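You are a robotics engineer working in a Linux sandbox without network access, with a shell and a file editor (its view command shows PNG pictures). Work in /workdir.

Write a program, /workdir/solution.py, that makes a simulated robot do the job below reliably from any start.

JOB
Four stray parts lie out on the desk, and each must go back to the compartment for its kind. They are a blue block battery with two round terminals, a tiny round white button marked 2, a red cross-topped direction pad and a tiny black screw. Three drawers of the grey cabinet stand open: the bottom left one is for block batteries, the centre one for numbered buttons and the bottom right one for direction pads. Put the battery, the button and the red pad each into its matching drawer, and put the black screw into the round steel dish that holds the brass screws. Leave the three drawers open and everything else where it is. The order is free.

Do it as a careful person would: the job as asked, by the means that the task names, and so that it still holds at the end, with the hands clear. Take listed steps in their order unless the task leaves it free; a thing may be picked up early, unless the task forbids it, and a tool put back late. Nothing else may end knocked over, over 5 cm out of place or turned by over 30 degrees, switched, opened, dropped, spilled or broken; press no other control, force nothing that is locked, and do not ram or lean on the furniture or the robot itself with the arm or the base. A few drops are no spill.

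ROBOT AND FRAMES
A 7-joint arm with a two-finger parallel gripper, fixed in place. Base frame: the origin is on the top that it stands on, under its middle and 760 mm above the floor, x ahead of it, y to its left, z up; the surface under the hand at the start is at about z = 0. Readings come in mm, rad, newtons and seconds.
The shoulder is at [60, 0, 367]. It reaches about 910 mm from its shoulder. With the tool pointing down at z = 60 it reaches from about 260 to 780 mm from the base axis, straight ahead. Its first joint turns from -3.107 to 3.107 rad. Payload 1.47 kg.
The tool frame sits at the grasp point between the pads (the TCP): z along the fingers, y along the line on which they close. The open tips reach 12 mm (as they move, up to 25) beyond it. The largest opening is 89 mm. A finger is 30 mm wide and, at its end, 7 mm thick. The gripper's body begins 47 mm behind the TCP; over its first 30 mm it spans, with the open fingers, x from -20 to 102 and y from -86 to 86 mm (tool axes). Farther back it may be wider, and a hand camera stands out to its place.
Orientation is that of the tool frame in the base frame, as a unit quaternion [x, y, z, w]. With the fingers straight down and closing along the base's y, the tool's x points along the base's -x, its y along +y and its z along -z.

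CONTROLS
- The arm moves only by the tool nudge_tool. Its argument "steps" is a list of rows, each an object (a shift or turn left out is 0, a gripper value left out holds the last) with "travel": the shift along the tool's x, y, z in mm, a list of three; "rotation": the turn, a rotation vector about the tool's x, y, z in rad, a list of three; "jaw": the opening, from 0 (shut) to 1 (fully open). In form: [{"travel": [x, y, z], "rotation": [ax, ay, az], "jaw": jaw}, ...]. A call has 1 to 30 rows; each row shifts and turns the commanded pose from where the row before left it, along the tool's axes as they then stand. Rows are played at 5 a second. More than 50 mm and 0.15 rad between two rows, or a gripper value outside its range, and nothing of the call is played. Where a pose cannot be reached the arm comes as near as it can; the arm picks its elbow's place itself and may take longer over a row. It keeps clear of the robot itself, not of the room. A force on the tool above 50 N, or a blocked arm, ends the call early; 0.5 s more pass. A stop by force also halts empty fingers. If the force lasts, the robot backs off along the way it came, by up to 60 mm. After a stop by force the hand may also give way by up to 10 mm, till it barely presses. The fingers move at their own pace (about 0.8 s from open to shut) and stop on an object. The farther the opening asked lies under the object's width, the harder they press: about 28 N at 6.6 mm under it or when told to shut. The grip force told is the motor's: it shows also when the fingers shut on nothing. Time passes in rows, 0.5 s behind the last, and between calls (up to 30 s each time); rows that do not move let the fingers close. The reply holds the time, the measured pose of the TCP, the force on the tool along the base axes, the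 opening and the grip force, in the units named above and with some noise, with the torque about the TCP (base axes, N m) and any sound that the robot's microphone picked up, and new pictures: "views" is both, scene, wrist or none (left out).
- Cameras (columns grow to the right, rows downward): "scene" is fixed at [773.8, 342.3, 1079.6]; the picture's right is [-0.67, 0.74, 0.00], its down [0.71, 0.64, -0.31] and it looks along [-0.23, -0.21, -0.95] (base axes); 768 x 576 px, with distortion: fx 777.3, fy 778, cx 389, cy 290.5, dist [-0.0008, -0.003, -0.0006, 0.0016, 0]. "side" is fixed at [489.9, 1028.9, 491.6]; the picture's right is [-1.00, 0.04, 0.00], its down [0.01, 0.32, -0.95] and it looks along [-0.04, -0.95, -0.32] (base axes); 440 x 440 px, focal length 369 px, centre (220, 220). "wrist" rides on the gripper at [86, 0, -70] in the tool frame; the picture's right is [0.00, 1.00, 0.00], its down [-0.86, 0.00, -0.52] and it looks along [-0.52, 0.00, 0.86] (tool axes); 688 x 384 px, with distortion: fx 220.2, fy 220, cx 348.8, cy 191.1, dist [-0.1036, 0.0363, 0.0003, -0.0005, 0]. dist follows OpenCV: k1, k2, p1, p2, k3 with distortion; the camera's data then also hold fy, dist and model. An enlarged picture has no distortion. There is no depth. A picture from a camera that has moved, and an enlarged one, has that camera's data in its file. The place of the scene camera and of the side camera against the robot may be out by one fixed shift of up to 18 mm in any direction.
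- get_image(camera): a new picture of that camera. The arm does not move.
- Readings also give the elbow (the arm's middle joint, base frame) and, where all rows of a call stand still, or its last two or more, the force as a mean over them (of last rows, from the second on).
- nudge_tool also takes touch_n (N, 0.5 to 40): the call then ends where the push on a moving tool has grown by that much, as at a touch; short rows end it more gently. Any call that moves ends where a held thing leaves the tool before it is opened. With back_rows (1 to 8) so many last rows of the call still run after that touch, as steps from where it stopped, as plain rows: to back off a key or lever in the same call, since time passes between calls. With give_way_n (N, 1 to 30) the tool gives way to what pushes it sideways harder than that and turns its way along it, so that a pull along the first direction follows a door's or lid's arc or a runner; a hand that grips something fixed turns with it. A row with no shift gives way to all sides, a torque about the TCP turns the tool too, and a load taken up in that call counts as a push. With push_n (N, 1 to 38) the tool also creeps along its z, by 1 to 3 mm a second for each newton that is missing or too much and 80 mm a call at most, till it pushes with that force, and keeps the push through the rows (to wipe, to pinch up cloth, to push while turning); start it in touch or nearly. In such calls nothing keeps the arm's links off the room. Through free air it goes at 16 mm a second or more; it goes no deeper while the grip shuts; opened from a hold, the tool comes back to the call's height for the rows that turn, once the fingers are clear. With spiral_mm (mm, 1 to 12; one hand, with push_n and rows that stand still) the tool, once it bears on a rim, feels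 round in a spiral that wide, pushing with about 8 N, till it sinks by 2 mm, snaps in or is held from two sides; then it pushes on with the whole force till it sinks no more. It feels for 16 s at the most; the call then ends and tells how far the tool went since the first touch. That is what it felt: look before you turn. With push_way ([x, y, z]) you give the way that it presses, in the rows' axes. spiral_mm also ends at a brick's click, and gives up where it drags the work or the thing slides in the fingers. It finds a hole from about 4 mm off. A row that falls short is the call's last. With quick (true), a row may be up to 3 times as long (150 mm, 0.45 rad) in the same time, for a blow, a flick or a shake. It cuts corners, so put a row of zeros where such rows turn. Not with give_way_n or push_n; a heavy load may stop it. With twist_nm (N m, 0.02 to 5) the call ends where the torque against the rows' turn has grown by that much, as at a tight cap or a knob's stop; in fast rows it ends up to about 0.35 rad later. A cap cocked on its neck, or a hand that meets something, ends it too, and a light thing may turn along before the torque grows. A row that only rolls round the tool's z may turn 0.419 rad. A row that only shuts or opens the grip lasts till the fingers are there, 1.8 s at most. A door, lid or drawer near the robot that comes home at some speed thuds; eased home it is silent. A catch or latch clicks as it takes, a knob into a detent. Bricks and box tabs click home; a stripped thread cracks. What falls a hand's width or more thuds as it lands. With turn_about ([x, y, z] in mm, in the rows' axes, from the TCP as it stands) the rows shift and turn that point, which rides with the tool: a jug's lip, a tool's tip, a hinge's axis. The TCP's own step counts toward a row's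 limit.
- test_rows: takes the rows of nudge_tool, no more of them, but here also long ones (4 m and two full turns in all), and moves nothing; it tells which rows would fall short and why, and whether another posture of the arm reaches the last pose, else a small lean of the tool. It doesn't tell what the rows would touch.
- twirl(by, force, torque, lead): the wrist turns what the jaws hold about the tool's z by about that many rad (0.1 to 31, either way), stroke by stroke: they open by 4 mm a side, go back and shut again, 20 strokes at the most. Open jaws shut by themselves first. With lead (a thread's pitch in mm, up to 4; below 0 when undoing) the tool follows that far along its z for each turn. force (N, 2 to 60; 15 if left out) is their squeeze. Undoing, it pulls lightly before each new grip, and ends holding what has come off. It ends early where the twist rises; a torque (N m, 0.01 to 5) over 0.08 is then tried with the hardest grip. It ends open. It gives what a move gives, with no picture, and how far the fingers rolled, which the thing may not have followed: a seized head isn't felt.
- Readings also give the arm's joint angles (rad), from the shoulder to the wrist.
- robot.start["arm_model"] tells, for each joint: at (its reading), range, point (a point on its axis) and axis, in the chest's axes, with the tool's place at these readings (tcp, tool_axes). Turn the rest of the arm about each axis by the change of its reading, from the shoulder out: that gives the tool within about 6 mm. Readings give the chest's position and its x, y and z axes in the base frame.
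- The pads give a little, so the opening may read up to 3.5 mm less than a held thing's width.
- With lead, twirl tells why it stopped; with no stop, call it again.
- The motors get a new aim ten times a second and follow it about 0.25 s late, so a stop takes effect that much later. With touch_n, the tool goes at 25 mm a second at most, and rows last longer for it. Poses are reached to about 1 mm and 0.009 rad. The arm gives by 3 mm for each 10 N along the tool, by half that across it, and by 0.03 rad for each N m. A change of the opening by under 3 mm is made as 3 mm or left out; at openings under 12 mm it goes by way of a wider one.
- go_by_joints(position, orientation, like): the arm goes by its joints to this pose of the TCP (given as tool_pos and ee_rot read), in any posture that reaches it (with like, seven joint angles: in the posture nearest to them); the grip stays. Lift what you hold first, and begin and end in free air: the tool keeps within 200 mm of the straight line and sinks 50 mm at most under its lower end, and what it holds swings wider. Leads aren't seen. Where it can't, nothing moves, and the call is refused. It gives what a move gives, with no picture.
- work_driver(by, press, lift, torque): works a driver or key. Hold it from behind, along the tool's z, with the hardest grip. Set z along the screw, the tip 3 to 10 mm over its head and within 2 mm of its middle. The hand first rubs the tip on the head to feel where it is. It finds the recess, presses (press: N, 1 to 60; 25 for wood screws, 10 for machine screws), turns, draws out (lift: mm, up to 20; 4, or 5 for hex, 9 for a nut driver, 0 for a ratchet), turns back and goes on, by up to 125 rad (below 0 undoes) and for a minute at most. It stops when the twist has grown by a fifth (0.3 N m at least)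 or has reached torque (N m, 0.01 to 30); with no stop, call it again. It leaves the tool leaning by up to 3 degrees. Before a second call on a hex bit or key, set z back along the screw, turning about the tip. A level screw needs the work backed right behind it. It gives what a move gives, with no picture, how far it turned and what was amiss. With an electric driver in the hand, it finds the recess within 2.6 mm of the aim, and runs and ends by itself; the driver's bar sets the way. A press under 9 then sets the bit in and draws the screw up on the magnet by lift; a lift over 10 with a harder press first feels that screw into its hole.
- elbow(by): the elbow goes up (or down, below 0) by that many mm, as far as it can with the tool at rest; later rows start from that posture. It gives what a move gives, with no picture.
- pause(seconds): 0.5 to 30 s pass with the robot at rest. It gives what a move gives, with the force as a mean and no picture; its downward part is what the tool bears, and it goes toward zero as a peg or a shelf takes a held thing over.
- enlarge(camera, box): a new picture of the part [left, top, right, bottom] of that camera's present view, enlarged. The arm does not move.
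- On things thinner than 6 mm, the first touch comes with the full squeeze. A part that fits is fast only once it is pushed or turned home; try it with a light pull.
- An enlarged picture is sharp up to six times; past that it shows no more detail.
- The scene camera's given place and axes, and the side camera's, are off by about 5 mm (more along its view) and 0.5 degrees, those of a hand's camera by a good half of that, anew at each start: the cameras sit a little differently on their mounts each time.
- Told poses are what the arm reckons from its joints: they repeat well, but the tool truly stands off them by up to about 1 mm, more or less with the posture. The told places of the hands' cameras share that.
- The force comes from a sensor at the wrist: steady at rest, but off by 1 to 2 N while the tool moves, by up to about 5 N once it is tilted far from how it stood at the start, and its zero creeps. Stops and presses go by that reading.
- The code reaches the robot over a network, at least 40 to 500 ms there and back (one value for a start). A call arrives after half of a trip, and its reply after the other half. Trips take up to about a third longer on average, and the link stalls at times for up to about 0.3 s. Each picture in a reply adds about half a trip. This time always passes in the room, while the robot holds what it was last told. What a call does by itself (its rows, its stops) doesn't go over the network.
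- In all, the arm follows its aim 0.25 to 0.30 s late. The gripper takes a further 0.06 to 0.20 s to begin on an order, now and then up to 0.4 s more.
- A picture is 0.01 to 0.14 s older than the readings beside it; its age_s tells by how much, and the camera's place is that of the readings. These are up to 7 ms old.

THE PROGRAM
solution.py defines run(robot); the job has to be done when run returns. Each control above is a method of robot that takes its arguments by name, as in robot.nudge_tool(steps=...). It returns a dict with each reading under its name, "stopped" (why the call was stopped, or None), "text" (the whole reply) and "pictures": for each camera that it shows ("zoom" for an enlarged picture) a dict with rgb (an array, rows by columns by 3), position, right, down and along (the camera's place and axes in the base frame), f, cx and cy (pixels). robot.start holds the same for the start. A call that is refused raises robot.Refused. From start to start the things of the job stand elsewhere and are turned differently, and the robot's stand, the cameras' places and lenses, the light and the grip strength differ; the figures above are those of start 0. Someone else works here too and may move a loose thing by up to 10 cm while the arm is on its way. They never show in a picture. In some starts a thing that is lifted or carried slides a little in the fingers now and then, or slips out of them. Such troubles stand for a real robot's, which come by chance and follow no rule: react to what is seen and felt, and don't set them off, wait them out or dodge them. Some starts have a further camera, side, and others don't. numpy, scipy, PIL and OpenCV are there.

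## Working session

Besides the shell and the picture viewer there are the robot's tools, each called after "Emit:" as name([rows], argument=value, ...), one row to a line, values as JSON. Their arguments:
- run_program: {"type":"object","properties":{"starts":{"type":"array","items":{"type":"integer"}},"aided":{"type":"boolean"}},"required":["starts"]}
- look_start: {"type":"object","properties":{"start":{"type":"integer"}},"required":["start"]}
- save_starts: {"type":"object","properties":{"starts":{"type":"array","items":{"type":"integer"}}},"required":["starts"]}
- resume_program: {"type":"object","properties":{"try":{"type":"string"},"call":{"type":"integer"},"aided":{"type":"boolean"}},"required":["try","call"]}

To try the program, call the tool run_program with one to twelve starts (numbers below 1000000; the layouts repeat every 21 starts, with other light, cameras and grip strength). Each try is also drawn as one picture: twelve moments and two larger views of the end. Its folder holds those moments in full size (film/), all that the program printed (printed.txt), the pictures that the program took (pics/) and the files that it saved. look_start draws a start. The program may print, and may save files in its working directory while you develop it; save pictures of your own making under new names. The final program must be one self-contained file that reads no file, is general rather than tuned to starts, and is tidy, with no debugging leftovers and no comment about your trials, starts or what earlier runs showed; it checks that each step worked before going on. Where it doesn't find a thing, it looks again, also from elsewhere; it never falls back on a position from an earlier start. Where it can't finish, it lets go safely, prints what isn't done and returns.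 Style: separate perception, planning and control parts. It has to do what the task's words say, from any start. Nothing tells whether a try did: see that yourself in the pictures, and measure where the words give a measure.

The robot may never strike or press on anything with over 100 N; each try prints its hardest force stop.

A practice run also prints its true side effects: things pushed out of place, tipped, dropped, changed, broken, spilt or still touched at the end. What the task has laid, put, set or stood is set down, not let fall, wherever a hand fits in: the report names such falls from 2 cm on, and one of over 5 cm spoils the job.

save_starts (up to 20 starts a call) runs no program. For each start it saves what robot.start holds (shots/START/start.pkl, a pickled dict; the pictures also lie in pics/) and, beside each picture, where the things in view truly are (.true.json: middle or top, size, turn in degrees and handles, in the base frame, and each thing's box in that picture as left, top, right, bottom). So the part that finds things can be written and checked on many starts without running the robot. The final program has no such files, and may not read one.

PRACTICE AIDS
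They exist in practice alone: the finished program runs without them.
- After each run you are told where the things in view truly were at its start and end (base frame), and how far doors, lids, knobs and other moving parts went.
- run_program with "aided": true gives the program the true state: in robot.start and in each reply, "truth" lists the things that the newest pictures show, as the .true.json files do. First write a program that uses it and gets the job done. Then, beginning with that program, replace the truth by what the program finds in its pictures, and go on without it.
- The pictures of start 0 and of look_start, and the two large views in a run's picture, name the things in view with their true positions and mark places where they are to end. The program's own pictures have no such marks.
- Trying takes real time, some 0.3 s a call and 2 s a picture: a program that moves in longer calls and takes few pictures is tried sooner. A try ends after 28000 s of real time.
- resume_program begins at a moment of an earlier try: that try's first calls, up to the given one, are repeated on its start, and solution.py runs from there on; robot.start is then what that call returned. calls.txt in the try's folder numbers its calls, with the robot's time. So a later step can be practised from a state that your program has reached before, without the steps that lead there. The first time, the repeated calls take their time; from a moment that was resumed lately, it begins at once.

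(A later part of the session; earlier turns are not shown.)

```bash
cd /workdir && wc -l src/*.py && cat src/e_job.py
```

```text
   285 src/a_models.py
   616 src/b_perception.py
   427 src/c_planning.py
   151 src/d_control.py
   562 src/e_job.py
    65 src/z_debug.py
  2106 total
# ======================================================================================================
# The job
# ======================================================================================================

# Patches of the desk to look over, as (x, y) in the cabinet's frame: where work goes on, then all around.
NEAR_PATCHES = [(390, -70), (180, -70), (170, 170), (170, 410), (390, 410), (390, 170)]
FAR_PATCHES = [(380, 640), (150, 640), (0, 330), (280, 290), (280, 50), (540, 50), (290, -200), (60, -270)]
PATCH_HALF = (125.0, 140.0)
ATTEMPTS = 6
STEEP_TILT = 0.6
# How far a drawer is slid in to get at a part beside it, and from where on it is pulled out again.
DEEPEST_PUSH, AJAR = 108.0, 15.0
# How high over the dish the hand stops to see that it is still there, and how hard the tips bear on the desk.
DISH_HEADROOM, DESK_PRELOAD = 50.0, 2.0


def square(centre, half, height=0.0):
    """Corners and middle of a level square, optionally also at a height above it."""
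    offsets = np.r_[CORNER_SIGNS * [half, half, 0.5] + [0, 0, 0.5], [[0, 0, 0]]]
    return np.unique(centre + offsets * [1, 1, height], axis=0)


class Job:
    def __init__(self, robot):
        self.hand, self.arm = Hand(robot), ArmModel(robot.start)
        self.first_views = [View(picture) for picture in robot.start["pictures"].values()]
        self.cabinet = self.white = self.desk = None
        self.cabinet_views, self.calibrated = [], False
        self.sightings = {kind: [] for kind in PART_SIZE}
        self.dish_sightings = []
        self.last_seen, self.failed_grasps = {}, {kind: [] for kind in PART_SIZE}
        self.left = list(PART_SIZE)

    # ---- Getting about -------------------------------------------------------------------------------

    def room(self, target=None, without=(), hollow=None):
        """The room as it is known now; the part `target` and the discs `without` do not count as obstacles."""
        others = [self.sightings[kind][0] for kind in self.left
                  if self.sightings[kind] and (target is None or kind != target.kind)]
        if target is not None:
            without = [*without, (target.centre, target.radius + 5 + target.size[2] / 6)]
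        return Room(self.arm, self.cabinet, (self.desk.clutter(others, without),), hollow)

    def go_to_any(self, goals, room):
        """Go to the first of some stances that the arm can get to, and tell whether there was one."""
        for goal in goals[:5]:
            for route in islice(plan_routes(room, self.hand.stance, goal, self.hand.opening), 3):
                if self.hand.can_follow(route.stances):
                    self.hand.follow(route.stances)
                    return True
        return False

    def travel(self, goals, room):
        """Go to one of some stances, starting anew from the plain posture if the arm cannot get there."""
        if not self.hand.is_contorted:
            with suppress(FellShort):
                if self.go_to_any(goals, room):
                    return
        self.straighten()
        if not self.go_to_any(goals, room):
            raise Trouble("no clear way leads there")

    def straighten(self):
        """Bring the arm into its plain posture. That swings the hand, so it is done high over the open desk."""
        hand, shoulder = self.hand, self.arm.shoulder * [1, 1, 0]
        towards = self.cabinet.to_base([290, 0, 0]) - shoulder
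        bearing = np.arctan2(towards[1], towards[0])
        home = np.r_[shoulder + 380 * heading(bearing) + 390 * UP, bearing, 0.0, 0.0]
        azimuths = (hand.stance[3], *(bearing + np.array([0.0, 1.3, -1.3])))
        with suppress(FellShort):
            self.go_to_any([np.r_[home[:3], azimuth, 0.0, 0.0] for azimuth in azimuths], self.room())
        if np.linalg.norm(hand.stance[:3] - home[:3]) > 60:
            with suppress(FellShort):
                self.rise()
            for position in (np.r_[hand.stance[:2], home[2]], home[:3]):
                with suppress(FellShort):
                    hand.move(np.r_[position, hand.stance[3:]])
        hand.jump(home, [bearing, -0.4, 0.0, 2.1, 0.0, 1.4, 0.0])

    def line_up(self, stance):
        """Take on a steep tilt high up and from the plain posture, where the wrist bends the right way for it."""
        if abs(stance[5]) > STEEP_TILT:
            self.straighten()
            path = self.hand.aligned([np.r_[self.hand.stance[:3], stance[3], 0.0, tilt] for tilt in (0.0, stance[5])])
            if self.hand.can_follow(path):
                self.hand.follow([self.hand.stance, *path])

    def rise(self):
        """Get out of any tight place, to where the fingers may open."""
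        ways, _ = escapes(self.room(), self.hand.stance, self.hand.opening, None, EMPTY_MARGINS + (22, 0, 0, 0))
        if len(ways):
            self.hand.follow(without_repeats(ways[0]), GENTLE)

    def face(self, bearing):
        """Look out in a direction from close by the robot, where nothing else can stand."""
        shoulder = self.arm.shoulder * [1, 1, 0]
        offset = self.hand.stance[:3] - shoulder
        present = np.arctan2(offset[1], offset[0])
        if self.hand.stance[2] > 340 and np.hypot(*offset[:2]) > 330:
            self.hand.move(np.r_[shoulder + 310 * heading(present) + self.hand.stance[2] * UP, self.hand.stance[3:]])
        for angle in np.linspace(present, bearing, int(abs(bearing - present) / 1.0) + 2)[1:]:
            stance = np.r_[shoulder + 385 * heading(angle) + 310 * UP, angle + np.pi + 0.4, 0.0, -0.55]
            self.hand.jump(stance, [angle, -0.7, 0.0, 2.3, 0.0, 0.6, 2.7])

    # ---- Finding things ------------------------------------------------------------------------------

    def look(self, targets):
        view = self.hand.look(targets)
        self.desk.add(view)
        return view

    def look_at(self, targets, eye, leeway=40.0, hollow=None, frame=None):
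        """Bring the camera to where it sees the targets from near `eye`, and take a picture of them or of `frame`."""
        room = self.room(hollow=hollow)
        self.travel(plan_looks(room, self.hand.lens, self.hand.stance, targets, eye, self.hand.opening, leeway), room)
        return self.look(targets if frame is None else frame)

    def find_cabinet(self):
        """Turn to where the first pictures suggest the cabinet is, if that is nearby, and on round until it shows."""
        guess, _ = guess_cabinet(self.first_views, cell=6.0)
        likely, here = (np.arctan2(point[1], point[0]) for point in (guess.origin, self.hand.stance))
        bearings = list(here + np.array([0.0, 0.7, -0.7, 0.35, -0.35, 1.4, -1.4, 2.1, -2.1, 2.8, -2.8]))
        bearings.insert(0 if abs(likely - here) < 0.9 else 3, likely)
        for bearing in np.clip(bearings, -2.7, 2.7):
            with suppress(Trouble):
                self.face(bearing)
            guess, _ = guess_cabinet([self.hand.look()], cell=5.0)
            view = self.hand.look(guess.to_base(box_corners(box((-45, 95), (-190, 190), (0, 200)))))
            guess, labels = guess_cabinet([view], guess.origin, 320.0, 2.0, guess.yaw + np.radians(np.arange(-9, 10)))
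            cabinet, edges = fit_cabinet([view], guess, (9.0, 6.0, 4.0, 3.0))
            if labels > 3.0 and edges > 0.5:
                self.cabinet, self.white = cabinet, measure_white(view, cabinet)
                self.desk, self.cabinet_views = DeskMap(cabinet, self.white), [view]
                return
        raise Trouble("the cabinet was not found")

    def calibrate(self):
        """Measure how the camera sits on the hand, once its fingers show against a bright ground."""
        if not self.calibrated:
            error, share = measure_mount_error([self.hand.look_at_fingers()])
            if share > 0.8:
                self.hand.mount_error[:], self.calibrated = error, True

    def refit_cabinet(self, view):
        cabinet, edges = fit_cabinet([*self.cabinet_views, view], self.cabinet)
        if edges < 0.35:
            raise Trouble("the open drawers do not show where they were expected")
        self.cabinet = cabinet
        self.cabinet_views = [*self.cabinet_views[-8:], view]

    def note_sightings(self, view, near):
        """Keep, the likeliest first, whatever in a picture may be one of the stray parts or the dish."""
        for kind in self.left:
            known = sorted(find_parts(view, kind, self.white, self.cabinet, near) + self.sightings[kind],
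                           key=lambda part: -part.quality)
            self.sightings[kind] = [part for rank, part in enumerate(known)
                                    if all(np.linalg.norm(part.centre - other.centre) > 20 for other in known[:rank])]
        if "screw" in self.left:
            self.dish_sightings = sorted(find_dishes(view, self.cabinet, near, 450.0) + self.dish_sightings,
                                         key=lambda sighting: -sighting[0])

    def look_over(self, patch, height):
        corners = self.cabinet.to_base(np.r_[patch, 0.0] + np.unique(CORNER_SIGNS * [*PATCH_HALF, 0], axis=0))
        middle = corners.mean(0)
        view = self.look_at(np.r_[corners, [middle]], middle + height * UP, 70.0)
        self.calibrate()
        self.note_sightings(view, middle)
        return view

    def front_view(self):
        """A low view of the drawers, which also shows the nook under the centre one."""
        targets = self.cabinet.to_base([(75, y, z) for y in (-175, 175) for z in (0, 80)]
                                       + [(75, 0, 155), (-20, 0, 0), (-20, 0, 45), (140, 0, 0)])
        return self.look_at(targets, self.cabinet.to_base([300, 0, 175]))

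    def survey(self, patches, height):
        """Look over patches of the desk and into the nook, yielding each picture."""
        for patch in patches:
            try:
                if patch == "nook":
                    view = self.front_view()
                    self.note_sightings(view, self.cabinet.to_base([50, 0, 0]))
                else:
                    view = self.look_over(patch, height)
            except Trouble as trouble:
                print(f"could not look everywhere: {trouble}")
            else:
                yield view

    def searches(self, name):
        """Look for a thing in ever more places, giving the caller a turn before and after each picture."""
        yield
        patches = NEAR_PATCHES + ["nook"] + FAR_PATCHES
        if name in self.last_seen:
            x, y, _ = self.cabinet.to_local(self.last_seen[name])
            patches[:6] = sorted(NEAR_PATCHES, key=lambda patch: np.hypot(patch[0] - x, patch[1] - y))
            patches[:0] = [(max(x, 150), y)] + ["nook"] * bool(x < 220 and abs(y) < 200)
        yield from self.survey(patches, 330.0)

    def best_match(self, view, expected, place, least_quality=0.5):
        """The likeliest part of the expected kind in a picture; what lies in the dish is not a stray."""
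        for part in find_parts(view, expected.kind, self.white, self.cabinet, expected.centre):
            in_dish = place.name == "dish" and np.linalg.norm((part.centre - place.centre)[:2]) < DISH_RADIUS
            if part.quality > least_quality and not in_dish:
                return part
        return None

    def inspect(self, sighting, place):
        """Look closely at a sighting, or around it if nothing lies there; gives the part or None."""
        for _ in range(2):
            foot, eye = sighting.centre * [1, 1, 0], sighting.centre + 190 * UP
            if self.cabinet.overhangs(foot):
                eye = self.cabinet.to_base([230, self.cabinet.to_local(foot)[1] / 2, 150])
            frame = square(foot, 25 + 1.5 * sighting.radius, sighting.size[2])
            view = self.look_at(square(foot, sighting.radius, sighting.size[2]), eye, frame=frame)
            found = self.best_match(view, sighting, place)
            if found is not None:
                return found
            sighting = self.best_match(self.look(square(foot, 125.0)), sighting, place, 0.6)
            if sighting is None:
                break
        return None

    def locate(self, kind, place):
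        """The stray part of a kind, freshly measured from close by."""
        refuted = []
        for _ in self.searches(kind):
            while self.sightings[kind]:
                sighting = self.sightings[kind][0]
                if all(np.linalg.norm(sighting.centre - spot) > 12 for spot in refuted):
                    refuted.append(sighting.centre)
                    self.last_seen.setdefault(kind, sighting.centre)
                    try:
                        part = self.inspect(sighting, place)
                    except Trouble as trouble:
                        print(f"could not look everywhere: {trouble}")
                        part = None
                    if part is not None:
                        self.sightings[kind][0], self.last_seen[kind] = part, part.centre
                        return part
                self.sightings[kind].pop(0)
        raise Trouble("it was not found")

    def note_push(self, view, drawer):
        push = measure_push(view, self.cabinet, drawer)
        self.cabinet = self.cabinet.with_push(drawer, push if push > AJAR / 2 else 0.0)

    def look_into(self, drawer):
        """Look into a drawer from above and note how far it stands open; gives the picture and what it frames."""
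        low, high = self.cabinet.with_push(drawer, 0.0).inside(drawer)
        corners = box_corners(np.array([low + [20, 8, 0], high - [8, 8, 0]]))
        targets = self.cabinet.to_base(corners[corners[:, 2] < low[2] + 1])
        eye = self.cabinet.to_base([30, (low[1] + high[1]) / 2, low[2] + 250])
        frame = self.cabinet.to_base(box_corners(np.array([low - [0, 12, 0], high + [26, 12, 0]])))
        view = self.look_at(targets, eye, hollow=drawer, frame=frame)
        self.note_push(view, drawer)
        return view, frame

    def examine_drawer(self, kind):
        """Look into a part's drawer; gives it as a place."""
        view, frame = self.look_into(DRAWER_OF[kind])
        self.refit_cabinet(view)
        return drawer_place(view, self.cabinet, kind, self.hand.stance, frame)

    def inspect_dish(self, guess):
        """Look closely at what may be the dish with the brass screws, or around it; gives it as a place or None."""
        for _ in range(2):
            frame = square(guess, DISH_RADIUS + 22)
            view = self.look_at(square(guess, DISH_FLOOR_RADIUS - 4), guess + 210 * UP, frame=frame)
            quality, centre = measure_dish(view, self.cabinet, guess, 25.0)
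            if quality > 0.5 and np.linalg.norm(centre - guess) < 20 and brass_area(view, self.white, centre) > 12:
                self.dish_sightings.insert(0, (np.inf, centre))
                return dish_place(view, centre, self.hand.stance, frame)
            nearby = find_dishes(self.look(square(guess, 160.0)), self.cabinet, guess, 220.0)
            if not nearby:
                break
            guess = nearby[0][1]
        return None

    def examine_dish(self):
        """Find the dish and look into it; gives it as a place."""
        refuted = []
        for _ in self.searches("dish"):
            while self.dish_sightings:
                _, guess = self.dish_sightings.pop(0)
                if all(np.linalg.norm(guess - spot) > 25 for spot in refuted):
                    refuted.append(guess)
                    self.last_seen.setdefault("dish", guess)
                    try:
                        place = self.inspect_dish(guess)
                    except Trouble as trouble:
                        print(f"could not look everywhere: {trouble}")
                        place = None
                    if place is not None:
                        return place
        raise Trouble("the dish was not found")

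    # ---- Handling parts ------------------------------------------------------------------------------

    def plan_carries(self, release, place):
        """Routes that take a part from where it lies to its release; into the dish they lead straight down."""
        grasp, headroom = release.grasp, DISH_HEADROOM * (place.name == "dish")
        room = self.room(grasp.part, [(place.centre, DISH_RADIUS + 12)] if headroom else [], place.drawer)
        room = replace(room, clutter=(*room.clutter, place.contents))
        routes = plan_routes(room, grasp.stance, shifted(release.stance, headroom * UP), grasp.release_opening, grasp.load)
        return [route.with_descent(headroom) if headroom else route for route in islice(routes, 2)]

    def plan_transfer(self, part, place):
        """A release, the route to hover over its grasp and the route that carries the part; None if out of reach."""
        if self.hand.is_contorted:
            self.straighten()
        room, grasps = self.room(), plan_grasps(self.room(part), part, self.failed_grasps[part.kind])
        for release in plan_releases(room, place, grasps)[:8]:
            grasp, carries = release.grasp, self.plan_carries(release, place)
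            if carries:
                self.line_up(grasp.stance)
                approaches = plan_routes(room, self.hand.stance, grasp.hover, grasp.opening)
                for approach, carry in product(islice(approaches, 2), carries):
                    if self.hand.can_follow(approach.stances, carry.stances):
                        return release, approach, carry
        return None

    def look_again(self, part, place):
        """From the hover: the part as it lies now, or None if it has gone."""
        view = self.look(square(part.centre * [1, 1, 0], 18 + 1.5 * part.radius, part.size[2]))
        if view.sees(part.corners(), self.cabinet).mean() < 0.6:
            return part
        return self.best_match(view, part, place, 0.3)

    def close_in(self, grasp, shift):
        """From the hover, feel the way down to a part and grip it; a screw is taken with the tips on the desk."""
        hand, on_desk = self.hand, TIP_HEIGHT[grasp.part.kind] == 0
        goal = hand.aligned(shifted(grasp.stance, shift))[0]
        hover, along = hand.stance, attitude(goal)[:, 2]
        try:
            if hand.move(shifted(goal, -7 * along), CAUTIOUS, touch=4.0):
                raise Trouble("the fingers met something on the way down")
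            touched = hand.move(shifted(goal, 3.0 * on_desk * along), CREEPING, touch=2.5)
            if (touched and hand.stance[2] > goal[2] + 2.5) or (on_desk and not touched):
                raise Trouble("the fingers did not get down beside it")
            if on_desk:
                hand.move(shifted(hand.stance, -DESK_PRELOAD * UP), CREEPING)
            hand.grip(grasp.width if grasp.square else min(grasp.part.size), grasp.width)
        except Trouble:
            self.failed_grasps[grasp.part.kind].append(grasp.stance)
            if hand.grip_force > 5:
                hand.open(grasp.opening)
            hand.move(hover, GENTLE)
            raise

    def carry(self, release, route, place):
        """Take the held part along a route and set it down; if that fails, bring it back to where it lay."""
        hand, grasp = self.hand, release.grasp
        way_out, way_in = np.split(hand.aligned(route.stances), [len(route.way_out)])
        way_out[:, :3] += hand.stance[:3] - way_out[0, :3]
        trail = [hand.stance]
        try:
            for goal in (*way_out[1:], way_in[0]):
                hand.move(goal, GENTLE)
                trail.append(goal)
            if place.name == "dish" and not self.dish_in_place(place):
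                raise Trouble("the dish has been moved")
            self.lower(release, way_in, trail)
        except Dropped:
            raise
        except Trouble:
            self.set_back(grasp, trail)
            raise
        hand.open(grasp.release_opening)
        for goal in trail[:len(way_out) - 1:-1]:
            hand.move(goal, GENTLE)

    def lower(self, release, way_in, trail):
        """Feel along the way in and on down as far as the hand fits, adding the stances passed to `trail`."""
        hand, end = self.hand, way_in[-1]
        for goal in way_in[1:]:
            if hand.move(goal, CAUTIOUS, touch=3.5):
                aside, above = np.linalg.norm((hand.stance - end)[:2]), hand.stance[2] - end[2]
                if aside > 8 or release.drop + above > LONGEST_DROP:
                    raise Trouble("the hand met something on the way in")
                return
            trail.append(goal)
        touched = hand.move(shifted(end, -release.sink * UP), CREEPING, touch=2.5)
        if touched and hand.stance[2] > end[2] - release.height + 4:
            hand.move(shifted(hand.stance, 2.0 * UP), CREEPING)

    def set_back(self, grasp, trail):
        """Go back along a trail and let go where it began."""
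        hand = self.hand
        for goal in trail[:0:-1]:
            hand.move(goal, GENTLE)
        hand.move(trail[0], CAUTIOUS, touch=3.0)
        hand.open(grasp.opening)
        hand.move(shifted(hand.stance, -HOVER * attitude(hand.stance)[:, 2]), GENTLE)

    def dish_in_place(self, place):
        view = self.look(square(place.centre, DISH_RADIUS + 22))
        quality, centre = measure_dish(view, self.cabinet, place.centre, 20.0)
        return quality > 0.42 and np.linalg.norm((centre - place.centre)[:2]) < 9

    def transfer(self, kind, place):
        """Find a part and take it to a place; tells whether a way was found to do so.

        The fingers go down only where two pictures agree that the part lies.
        """
        earlier = None
        for _ in range(4):
            part = self.locate(kind, place)
            plan = self.plan_transfer(part, place)
            if plan is None:
                return False
            release, approach, route = plan
            self.hand.open(release.grasp.opening)
            self.hand.follow(approach.stances)
            seen = self.look_again(part, place)
            witness = next((other for other in (seen, earlier) if other is not None and other.lies_like(part)), None)
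            if witness is not None:
                break
            earlier = part
            self.free_hand()
        else:
            raise Trouble("it never lay where it had just been seen")
        self.close_in(release.grasp, (witness.centre - part.centre) / 2)
        self.desk.forget(part)
        try:
            self.carry(release, route, place)
            centre = release.grasp.load.posed(release.stance)[0]
        except Dropped as trouble:
            print(f"{kind}: {trouble}")
            centre = release.grasp.load.posed(self.hand.stance)[0]
        self.last_seen[kind], self.sightings[kind] = centre, []
        if place.name == "desk":
            self.sightings[kind] = [replace(part, centre=np.r_[centre[:2], part.centre[2]])]
        self.free_hand()
        return True

    def free_hand(self):
        """Lower whatever is still held until it touches, get out into the open and spread the fingers."""
        hand = self.hand
        if hand.held_width is not None:
            opening, hand.held_width = hand.opening + 8, None
            hand.move(np.r_[hand.stance[:2], 20.0, hand.stance[3:]], CAUTIOUS, touch=3.0)
            hand.open(opening)
        if hand.opening < MAX_OPENING - 5:
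            self.rise()
            hand.open(MAX_OPENING)

    def has_arrived(self, kind, place):
        """Look into a place again from the same stance, for something that was not there before."""
        self.travel([place.snapshot.stance], self.room(hollow=place.drawer))
        view = self.look(place.snapshot.frame)
        if place.drawer is not None:
            self.note_push(view, place.drawer)
        return newcomer_area(place, view, kind) > 0.3 * PART_SIZE[kind][0] * PART_SIZE[kind][1]

    # ---- A part under the centre drawer --------------------------------------------------------------

    def handle_grips(self, drawer, pushed_in):
        """Ways to hold a drawer's handle. If things beside it seem to be in the way, a slanting view tells more."""
        mirror = np.array([1, drawer[0], 1])
        beside = box_corners(box((40, 180), (180, 260), (0, 100))) * mirror
        for eye in ((230, 40, 210), (320, 220, 200), (200, 400, 230)):
            if not plan_handle_grips(self.room(), drawer, pushed_in):
                with suppress(Trouble):
                    self.look_at(self.cabinet.to_base(beside), self.cabinet.to_base(eye * mirror))
        return plan_handle_grips(self.room(), drawer, pushed_in)

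    def slide_drawer(self, drawer, pushed_in):
        """Slide a drawer by its handle until it is pushed in so far, and look where it ended."""
        hand, outward, before = self.hand, self.cabinet.outward, self.cabinet.pushed_in.get(drawer, 0.0)
        self.free_hand()
        goals = [shifted(grip, HANDLE_APPROACH * outward) for grip in self.handle_grips(drawer, pushed_in)]
        if goals:
            self.line_up(goals[0])
            hand.open(HANDLE_OPENING)
        if not self.go_to_any(goals, self.room()):
            raise Trouble("no clear way leads to a drawer's handle")
        try:
            hand.move(shifted(hand.stance, -HANDLE_APPROACH * outward), CAUTIOUS, touch=3.0)
            hand.grip(2 * HANDLE_HALF, 2 * HANDLE_HALF, give_way_n=4.0)
            hand.move(shifted(hand.stance, (before - pushed_in) * outward), CAUTIOUS, give_way_n=6.0)
        except Trouble as trouble:
            print(f"drawer: {trouble}")
        hand.open(HANDLE_OPENING)
        hand.move(shifted(hand.stance, (HANDLE_APPROACH + max(pushed_in - before, 0.0)) * outward), GENTLE)
        self.cabinet = self.cabinet.with_push(drawer, min(before, pushed_in))
        self.free_hand()
        self.look_into(drawer)

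    def drawers_ajar(self):
        """The drawers that should stand open but are slid in, the lower ones first."""
        return sorted((drawer for drawer, push in self.cabinet.pushed_in.items() if push > AJAR),
                      key=lambda drawer: drawer[1])

    def reopen_drawers(self):
        for drawer in self.drawers_ajar():
            for _ in range(3):
                if drawer in self.drawers_ajar():
                    try:
                        self.slide_drawer(drawer, 0.0)
                    except Trouble as trouble:
                        print(f"drawer: {trouble}")

    def bring_into_the_open(self, kind):
        """Move a part that is hard to get at onto the bare desk, sliding drawers out of the way if need be."""
        part = self.sightings[kind][0]
        place = open_place(self.room(part).clutter[0], self.cabinet)
        if self.transfer(kind, place) or not self.cabinet.overhangs(part.centre):
            return
        neighbour = (1 if self.cabinet.to_local(part.centre)[1] > 0 else -1, 0)
        try:
            for drawer in (CENTRE_DRAWER, neighbour):
                self.slide_drawer(drawer, DEEPEST_PUSH)
                if self.transfer(kind, place):
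                    return
        finally:
            self.reopen_drawers()

    # ---- The whole job -------------------------------------------------------------------------------

    def put_away(self, kind):
        """One attempt at a part; tells whether it now lies in its place."""
        place = self.examine_drawer(kind) if kind in DRAWER_OF else self.examine_dish()
        if place.drawer in self.drawers_ajar():
            raise Trouble("its drawer is not fully open")
        if not self.transfer(kind, place):
            print(f"{kind}: it cannot be carried straight from where it lies")
            self.bring_into_the_open(kind)
            return False
        return self.has_arrived(kind, place)

    def recover(self):
        """After a trouble: free the hand, straighten the arm and leave the drawers as they should be."""
        for step in (self.free_hand, self.straighten, self.reopen_drawers):
            with suppress(Trouble):
                step()

    def do(self):
        self.find_cabinet()
        self.cabinet_views = list(self.survey(NEAR_PATCHES + ["nook"], 380.0)) or self.cabinet_views
        self.cabinet, _ = fit_cabinet(self.cabinet_views, self.cabinet)
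        for kind in list(self.left):
            for _ in range(ATTEMPTS):
                try:
                    if self.put_away(kind):
                        self.left.remove(kind)
                        print(f"{kind}: put away")
                        break
                except Trouble as trouble:
                    print(f"{kind}: {trouble}")
                    self.recover()
        self.reopen_drawers()


def run(robot):
    job = Job(robot)
    try:
        job.do()
    except Trouble as trouble:
        print(f"stopped: {trouble}")
    undone = job.left + ["a drawer is not fully open"] * bool(job.cabinet and job.drawers_ajar())
    print("not done: " + ", ".join(undone) if undone else "all four parts are put away")
```

```bash
cd /workdir && cat src/d_control.py
```

```text
# ======================================================================================================
# Control
# ======================================================================================================

# Longest row in mm: in free travel, with a part in the fingers, in tight places, and feeling for a surface.
BRISK, GENTLE, CAUTIOUS, CREEPING = 42.0, 24.0, 6.0, 1.0
MM_PER_RAD = 300.0
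ROWS_PER_CALL = 30


class Hand:
    """The arm with its gripper and camera. The azimuth in `stance` counts on past a full turn."""

    def __init__(self, robot):
        self.robot = robot
        self.stance, self.held_width = np.zeros(6), None
        self.note(robot.start, 0.0)
        self.first_picture = robot.start["pictures"]["wrist"]
        camera, axes = View(self.first_picture), attitude(self.stance)
        self.lens = Lens((camera.position - self.stance[:3]) @ axes, axes.T @ camera.axes)
        self.mount_error = np.zeros(3)

    @property
    def is_contorted(self):
        """Whether the elbow has drifted far to one side, or the wrist has turned over."""
        return abs(self.joints[2]) > 0.9 or abs(self.joints[4]) > 1.9 or self.joints[5] < -0.4

    def call(self, control, **arguments):
        try:
            return getattr(self.robot, control)(**arguments)
        except self.robot.Refused as refusal:
            raise Trouble(f"the robot refused {control}: {refusal}") from refusal

    def note(self, reply, azimuth):
        self.stance = to_stance(reply["tool_pos"], Rotation.from_quat(reply["ee_rot"]).as_matrix())
        self.stance[3] = azimuth + wrap(self.stance[3] - azimuth)
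        self.opening, self.grip_force, self.joints = reply["width"], reply["gripper_force"], reply["joint angles"]

    def rows(self, stances):
        """Rows that lead from the present stance through the given ones."""
        stances = np.vstack([self.stance, stances])
        axes = attitude(stances)
        travels = (np.diff(stances[:, :3], axis=0)[:, None] @ axes[:-1])[:, 0]
        turns = Rotation.from_matrix(axes[:-1].transpose(0, 2, 1) @ axes[1:]).as_rotvec()
        return [{"travel": travel.tolist(), "rotation": turn.tolist()} for travel, turn in zip(travels, turns)]

    def aligned(self, stances):
        """Stances shifted by whole turns so that the first of them continues the present azimuth."""
        stances = np.array(stances, float, ndmin=2)
        stances[:, 3] += 2 * np.pi * round((self.stance[3] - stances[0, 3]) / (2 * np.pi))
        return stances

    def can_follow(self, *paths):
        """Whether the arm reaches every stance along paths that follow on from one another."""
        stances = [self.stance]
        for path in paths:
            path = np.array(path, float, ndmin=2)
            path[:, 3] += 2 * np.pi * round((stances[-1][3] - path[0, 3]) / (2 * np.pi))
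            for goal in path:
                stances += list(np.linspace(stances[-1], goal, int(np.ceil(leg_size(stances[-1], goal) / 330 - 0.01)) + 1)[1:])
        try:
            return len(stances) == 1 or not self.call("test_rows", steps=self.rows(stances[1:])).get("would fall short")
        except Trouble:
            return False

    def move(self, goal, pace=BRISK, touch=None, **options):
        """Go straight to a stance; with `touch` (N), stop at a contact and tell whether there was one."""
        if touch is not None:
            options["touch_n"] = touch
        origin, size = self.stance, leg_size(self.stance, goal)
        if size < 0.8:
            return False
        rows_needed = size / pace * (1.0 if touch else np.pi / 2)
        calls = int(np.ceil(rows_needed / (ROWS_PER_CALL - 2)))
        for end in np.linspace(origin, goal, calls + 1)[1:]:
            shares = np.linspace(0, 1, int(rows_needed / calls) + (2 if touch else 4))[1:, None]
            shares = shares if touch else (1 - np.cos(np.pi * shares)) / 2
            reply = self.call("nudge_tool", steps=self.rows(self.stance + shares * (end - self.stance)), **options)
            self.note(reply, end[3])
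            self.check_hold(reply)
            if reply["stopped"] and touch and "force" in reply["stopped"]:
                return True
            if reply["stopped"]:
                raise Trouble(f"the arm was stopped ({reply['stopped']})")
            if leg_size(self.stance, end) > 12 and "give_way_n" not in options:
                raise FellShort("the arm did not get where it was sent")
        return False

    def check_hold(self, reply):
        if self.held_width is None:
            return
        if "left the tool" in (reply["stopped"] or "") or self.opening < max(0.45 * self.held_width, 1.0):
            self.held_width = None
            raise Dropped("the part slipped out of the fingers")

    def follow(self, stances, pace=BRISK):
        """Go along a path that begins where the hand is."""
        for goal in self.aligned(stances)[1:]:
            self.move(goal, pace)

    def jump(self, stance, joints):
        """Go to a stance by the joints, in the posture nearest to the given one; failing that, roll the tool first."""
        goal = {"position": stance[:3].tolist(), "like": list(joints),
                "orientation": Rotation.from_matrix(attitude(stance)).as_quat().tolist()}
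        try:
            reply = self.call("go_by_joints", **goal)
        except Trouble:
            roll = [{"rotation": [0.0, 0.0, 0.7 * (joints[6] - self.joints[6]) / ROWS_PER_CALL]}] * ROWS_PER_CALL
            self.note(self.call("nudge_tool", steps=roll), stance[3])
            reply = self.call("go_by_joints", **goal)
        self.note(reply, stance[3])
        if reply["stopped"]:
            raise Trouble(f"the arm was stopped ({reply['stopped']})")

    def open(self, opening):
        self.held_width = None
        if abs(opening - self.opening) > 1.5 or self.grip_force > 5:
            self.note(self.call("nudge_tool", steps=[{"jaw": min(opening / MAX_OPENING, 1.0)}]), self.stance[3])

    def grip(self, narrowest, widest, **options):
        """Shut the fingers, and make sure that they stopped on something of about the width expected."""
        self.note(self.call("nudge_tool", steps=[{"jaw": 0.0}], **options), self.stance[3])
        if not max(narrowest - 5.0, 1.8) < self.opening < widest + 4.0:
            raise Trouble(f"the fingers closed to {self.opening:.1f} mm instead of {widest:.0f} mm")
        self.held_width = self.opening

    def look(self, points=None):
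        """An enlarged picture from the hand's camera that frames the given points, or all that it sees."""
        axes = attitude(self.stance)
        camera_axes = dict(zip(("right", "down", "along"), (axes @ self.lens.axes).T))
        whole = View({**self.first_picture, **camera_axes, "position": self.stance[:3] + axes @ self.lens.position})
        middle, half = whole.size / 2, whole.size / 2
        if points is not None:
            pixels = np.clip(whole.project(points), 0, whole.size)
            half = half * np.clip((np.ptp(pixels, axis=0) / whole.size).max(), 1 / 6, 1.0)
            middle = np.clip((pixels.min(0) + pixels.max(0)) / 2, half, whole.size - half)
        frame = np.clip(np.r_[middle - half, middle + half], 0, np.tile(whole.size, 2))
        view = View(self.call("enlarge", camera="wrist", box=frame.tolist())["pictures"]["zoom"], None, self.mount_error)
        axes = view.axes @ self.lens.axes.T
        view.tool = (view.told_position - axes @ self.lens.position, axes, self.opening)
        return view

    def look_at_fingers(self):
        tips = hand_boxes(self.opening)[:4] + np.array([[-6.0], [6.0]])
        return self.look(box_corners(tips[:2]).reshape(-1, 3) @ attitude(self.stance).T + self.stance[:3])


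def leg_size(start, goal):
    """Length of a leg in mm, or its turn in the same measure if that is more."""
    return max(np.linalg.norm(goal[:3] - start[:3]), MM_PER_RAD * np.abs(goal[3:] - start[3:]).sum())
```

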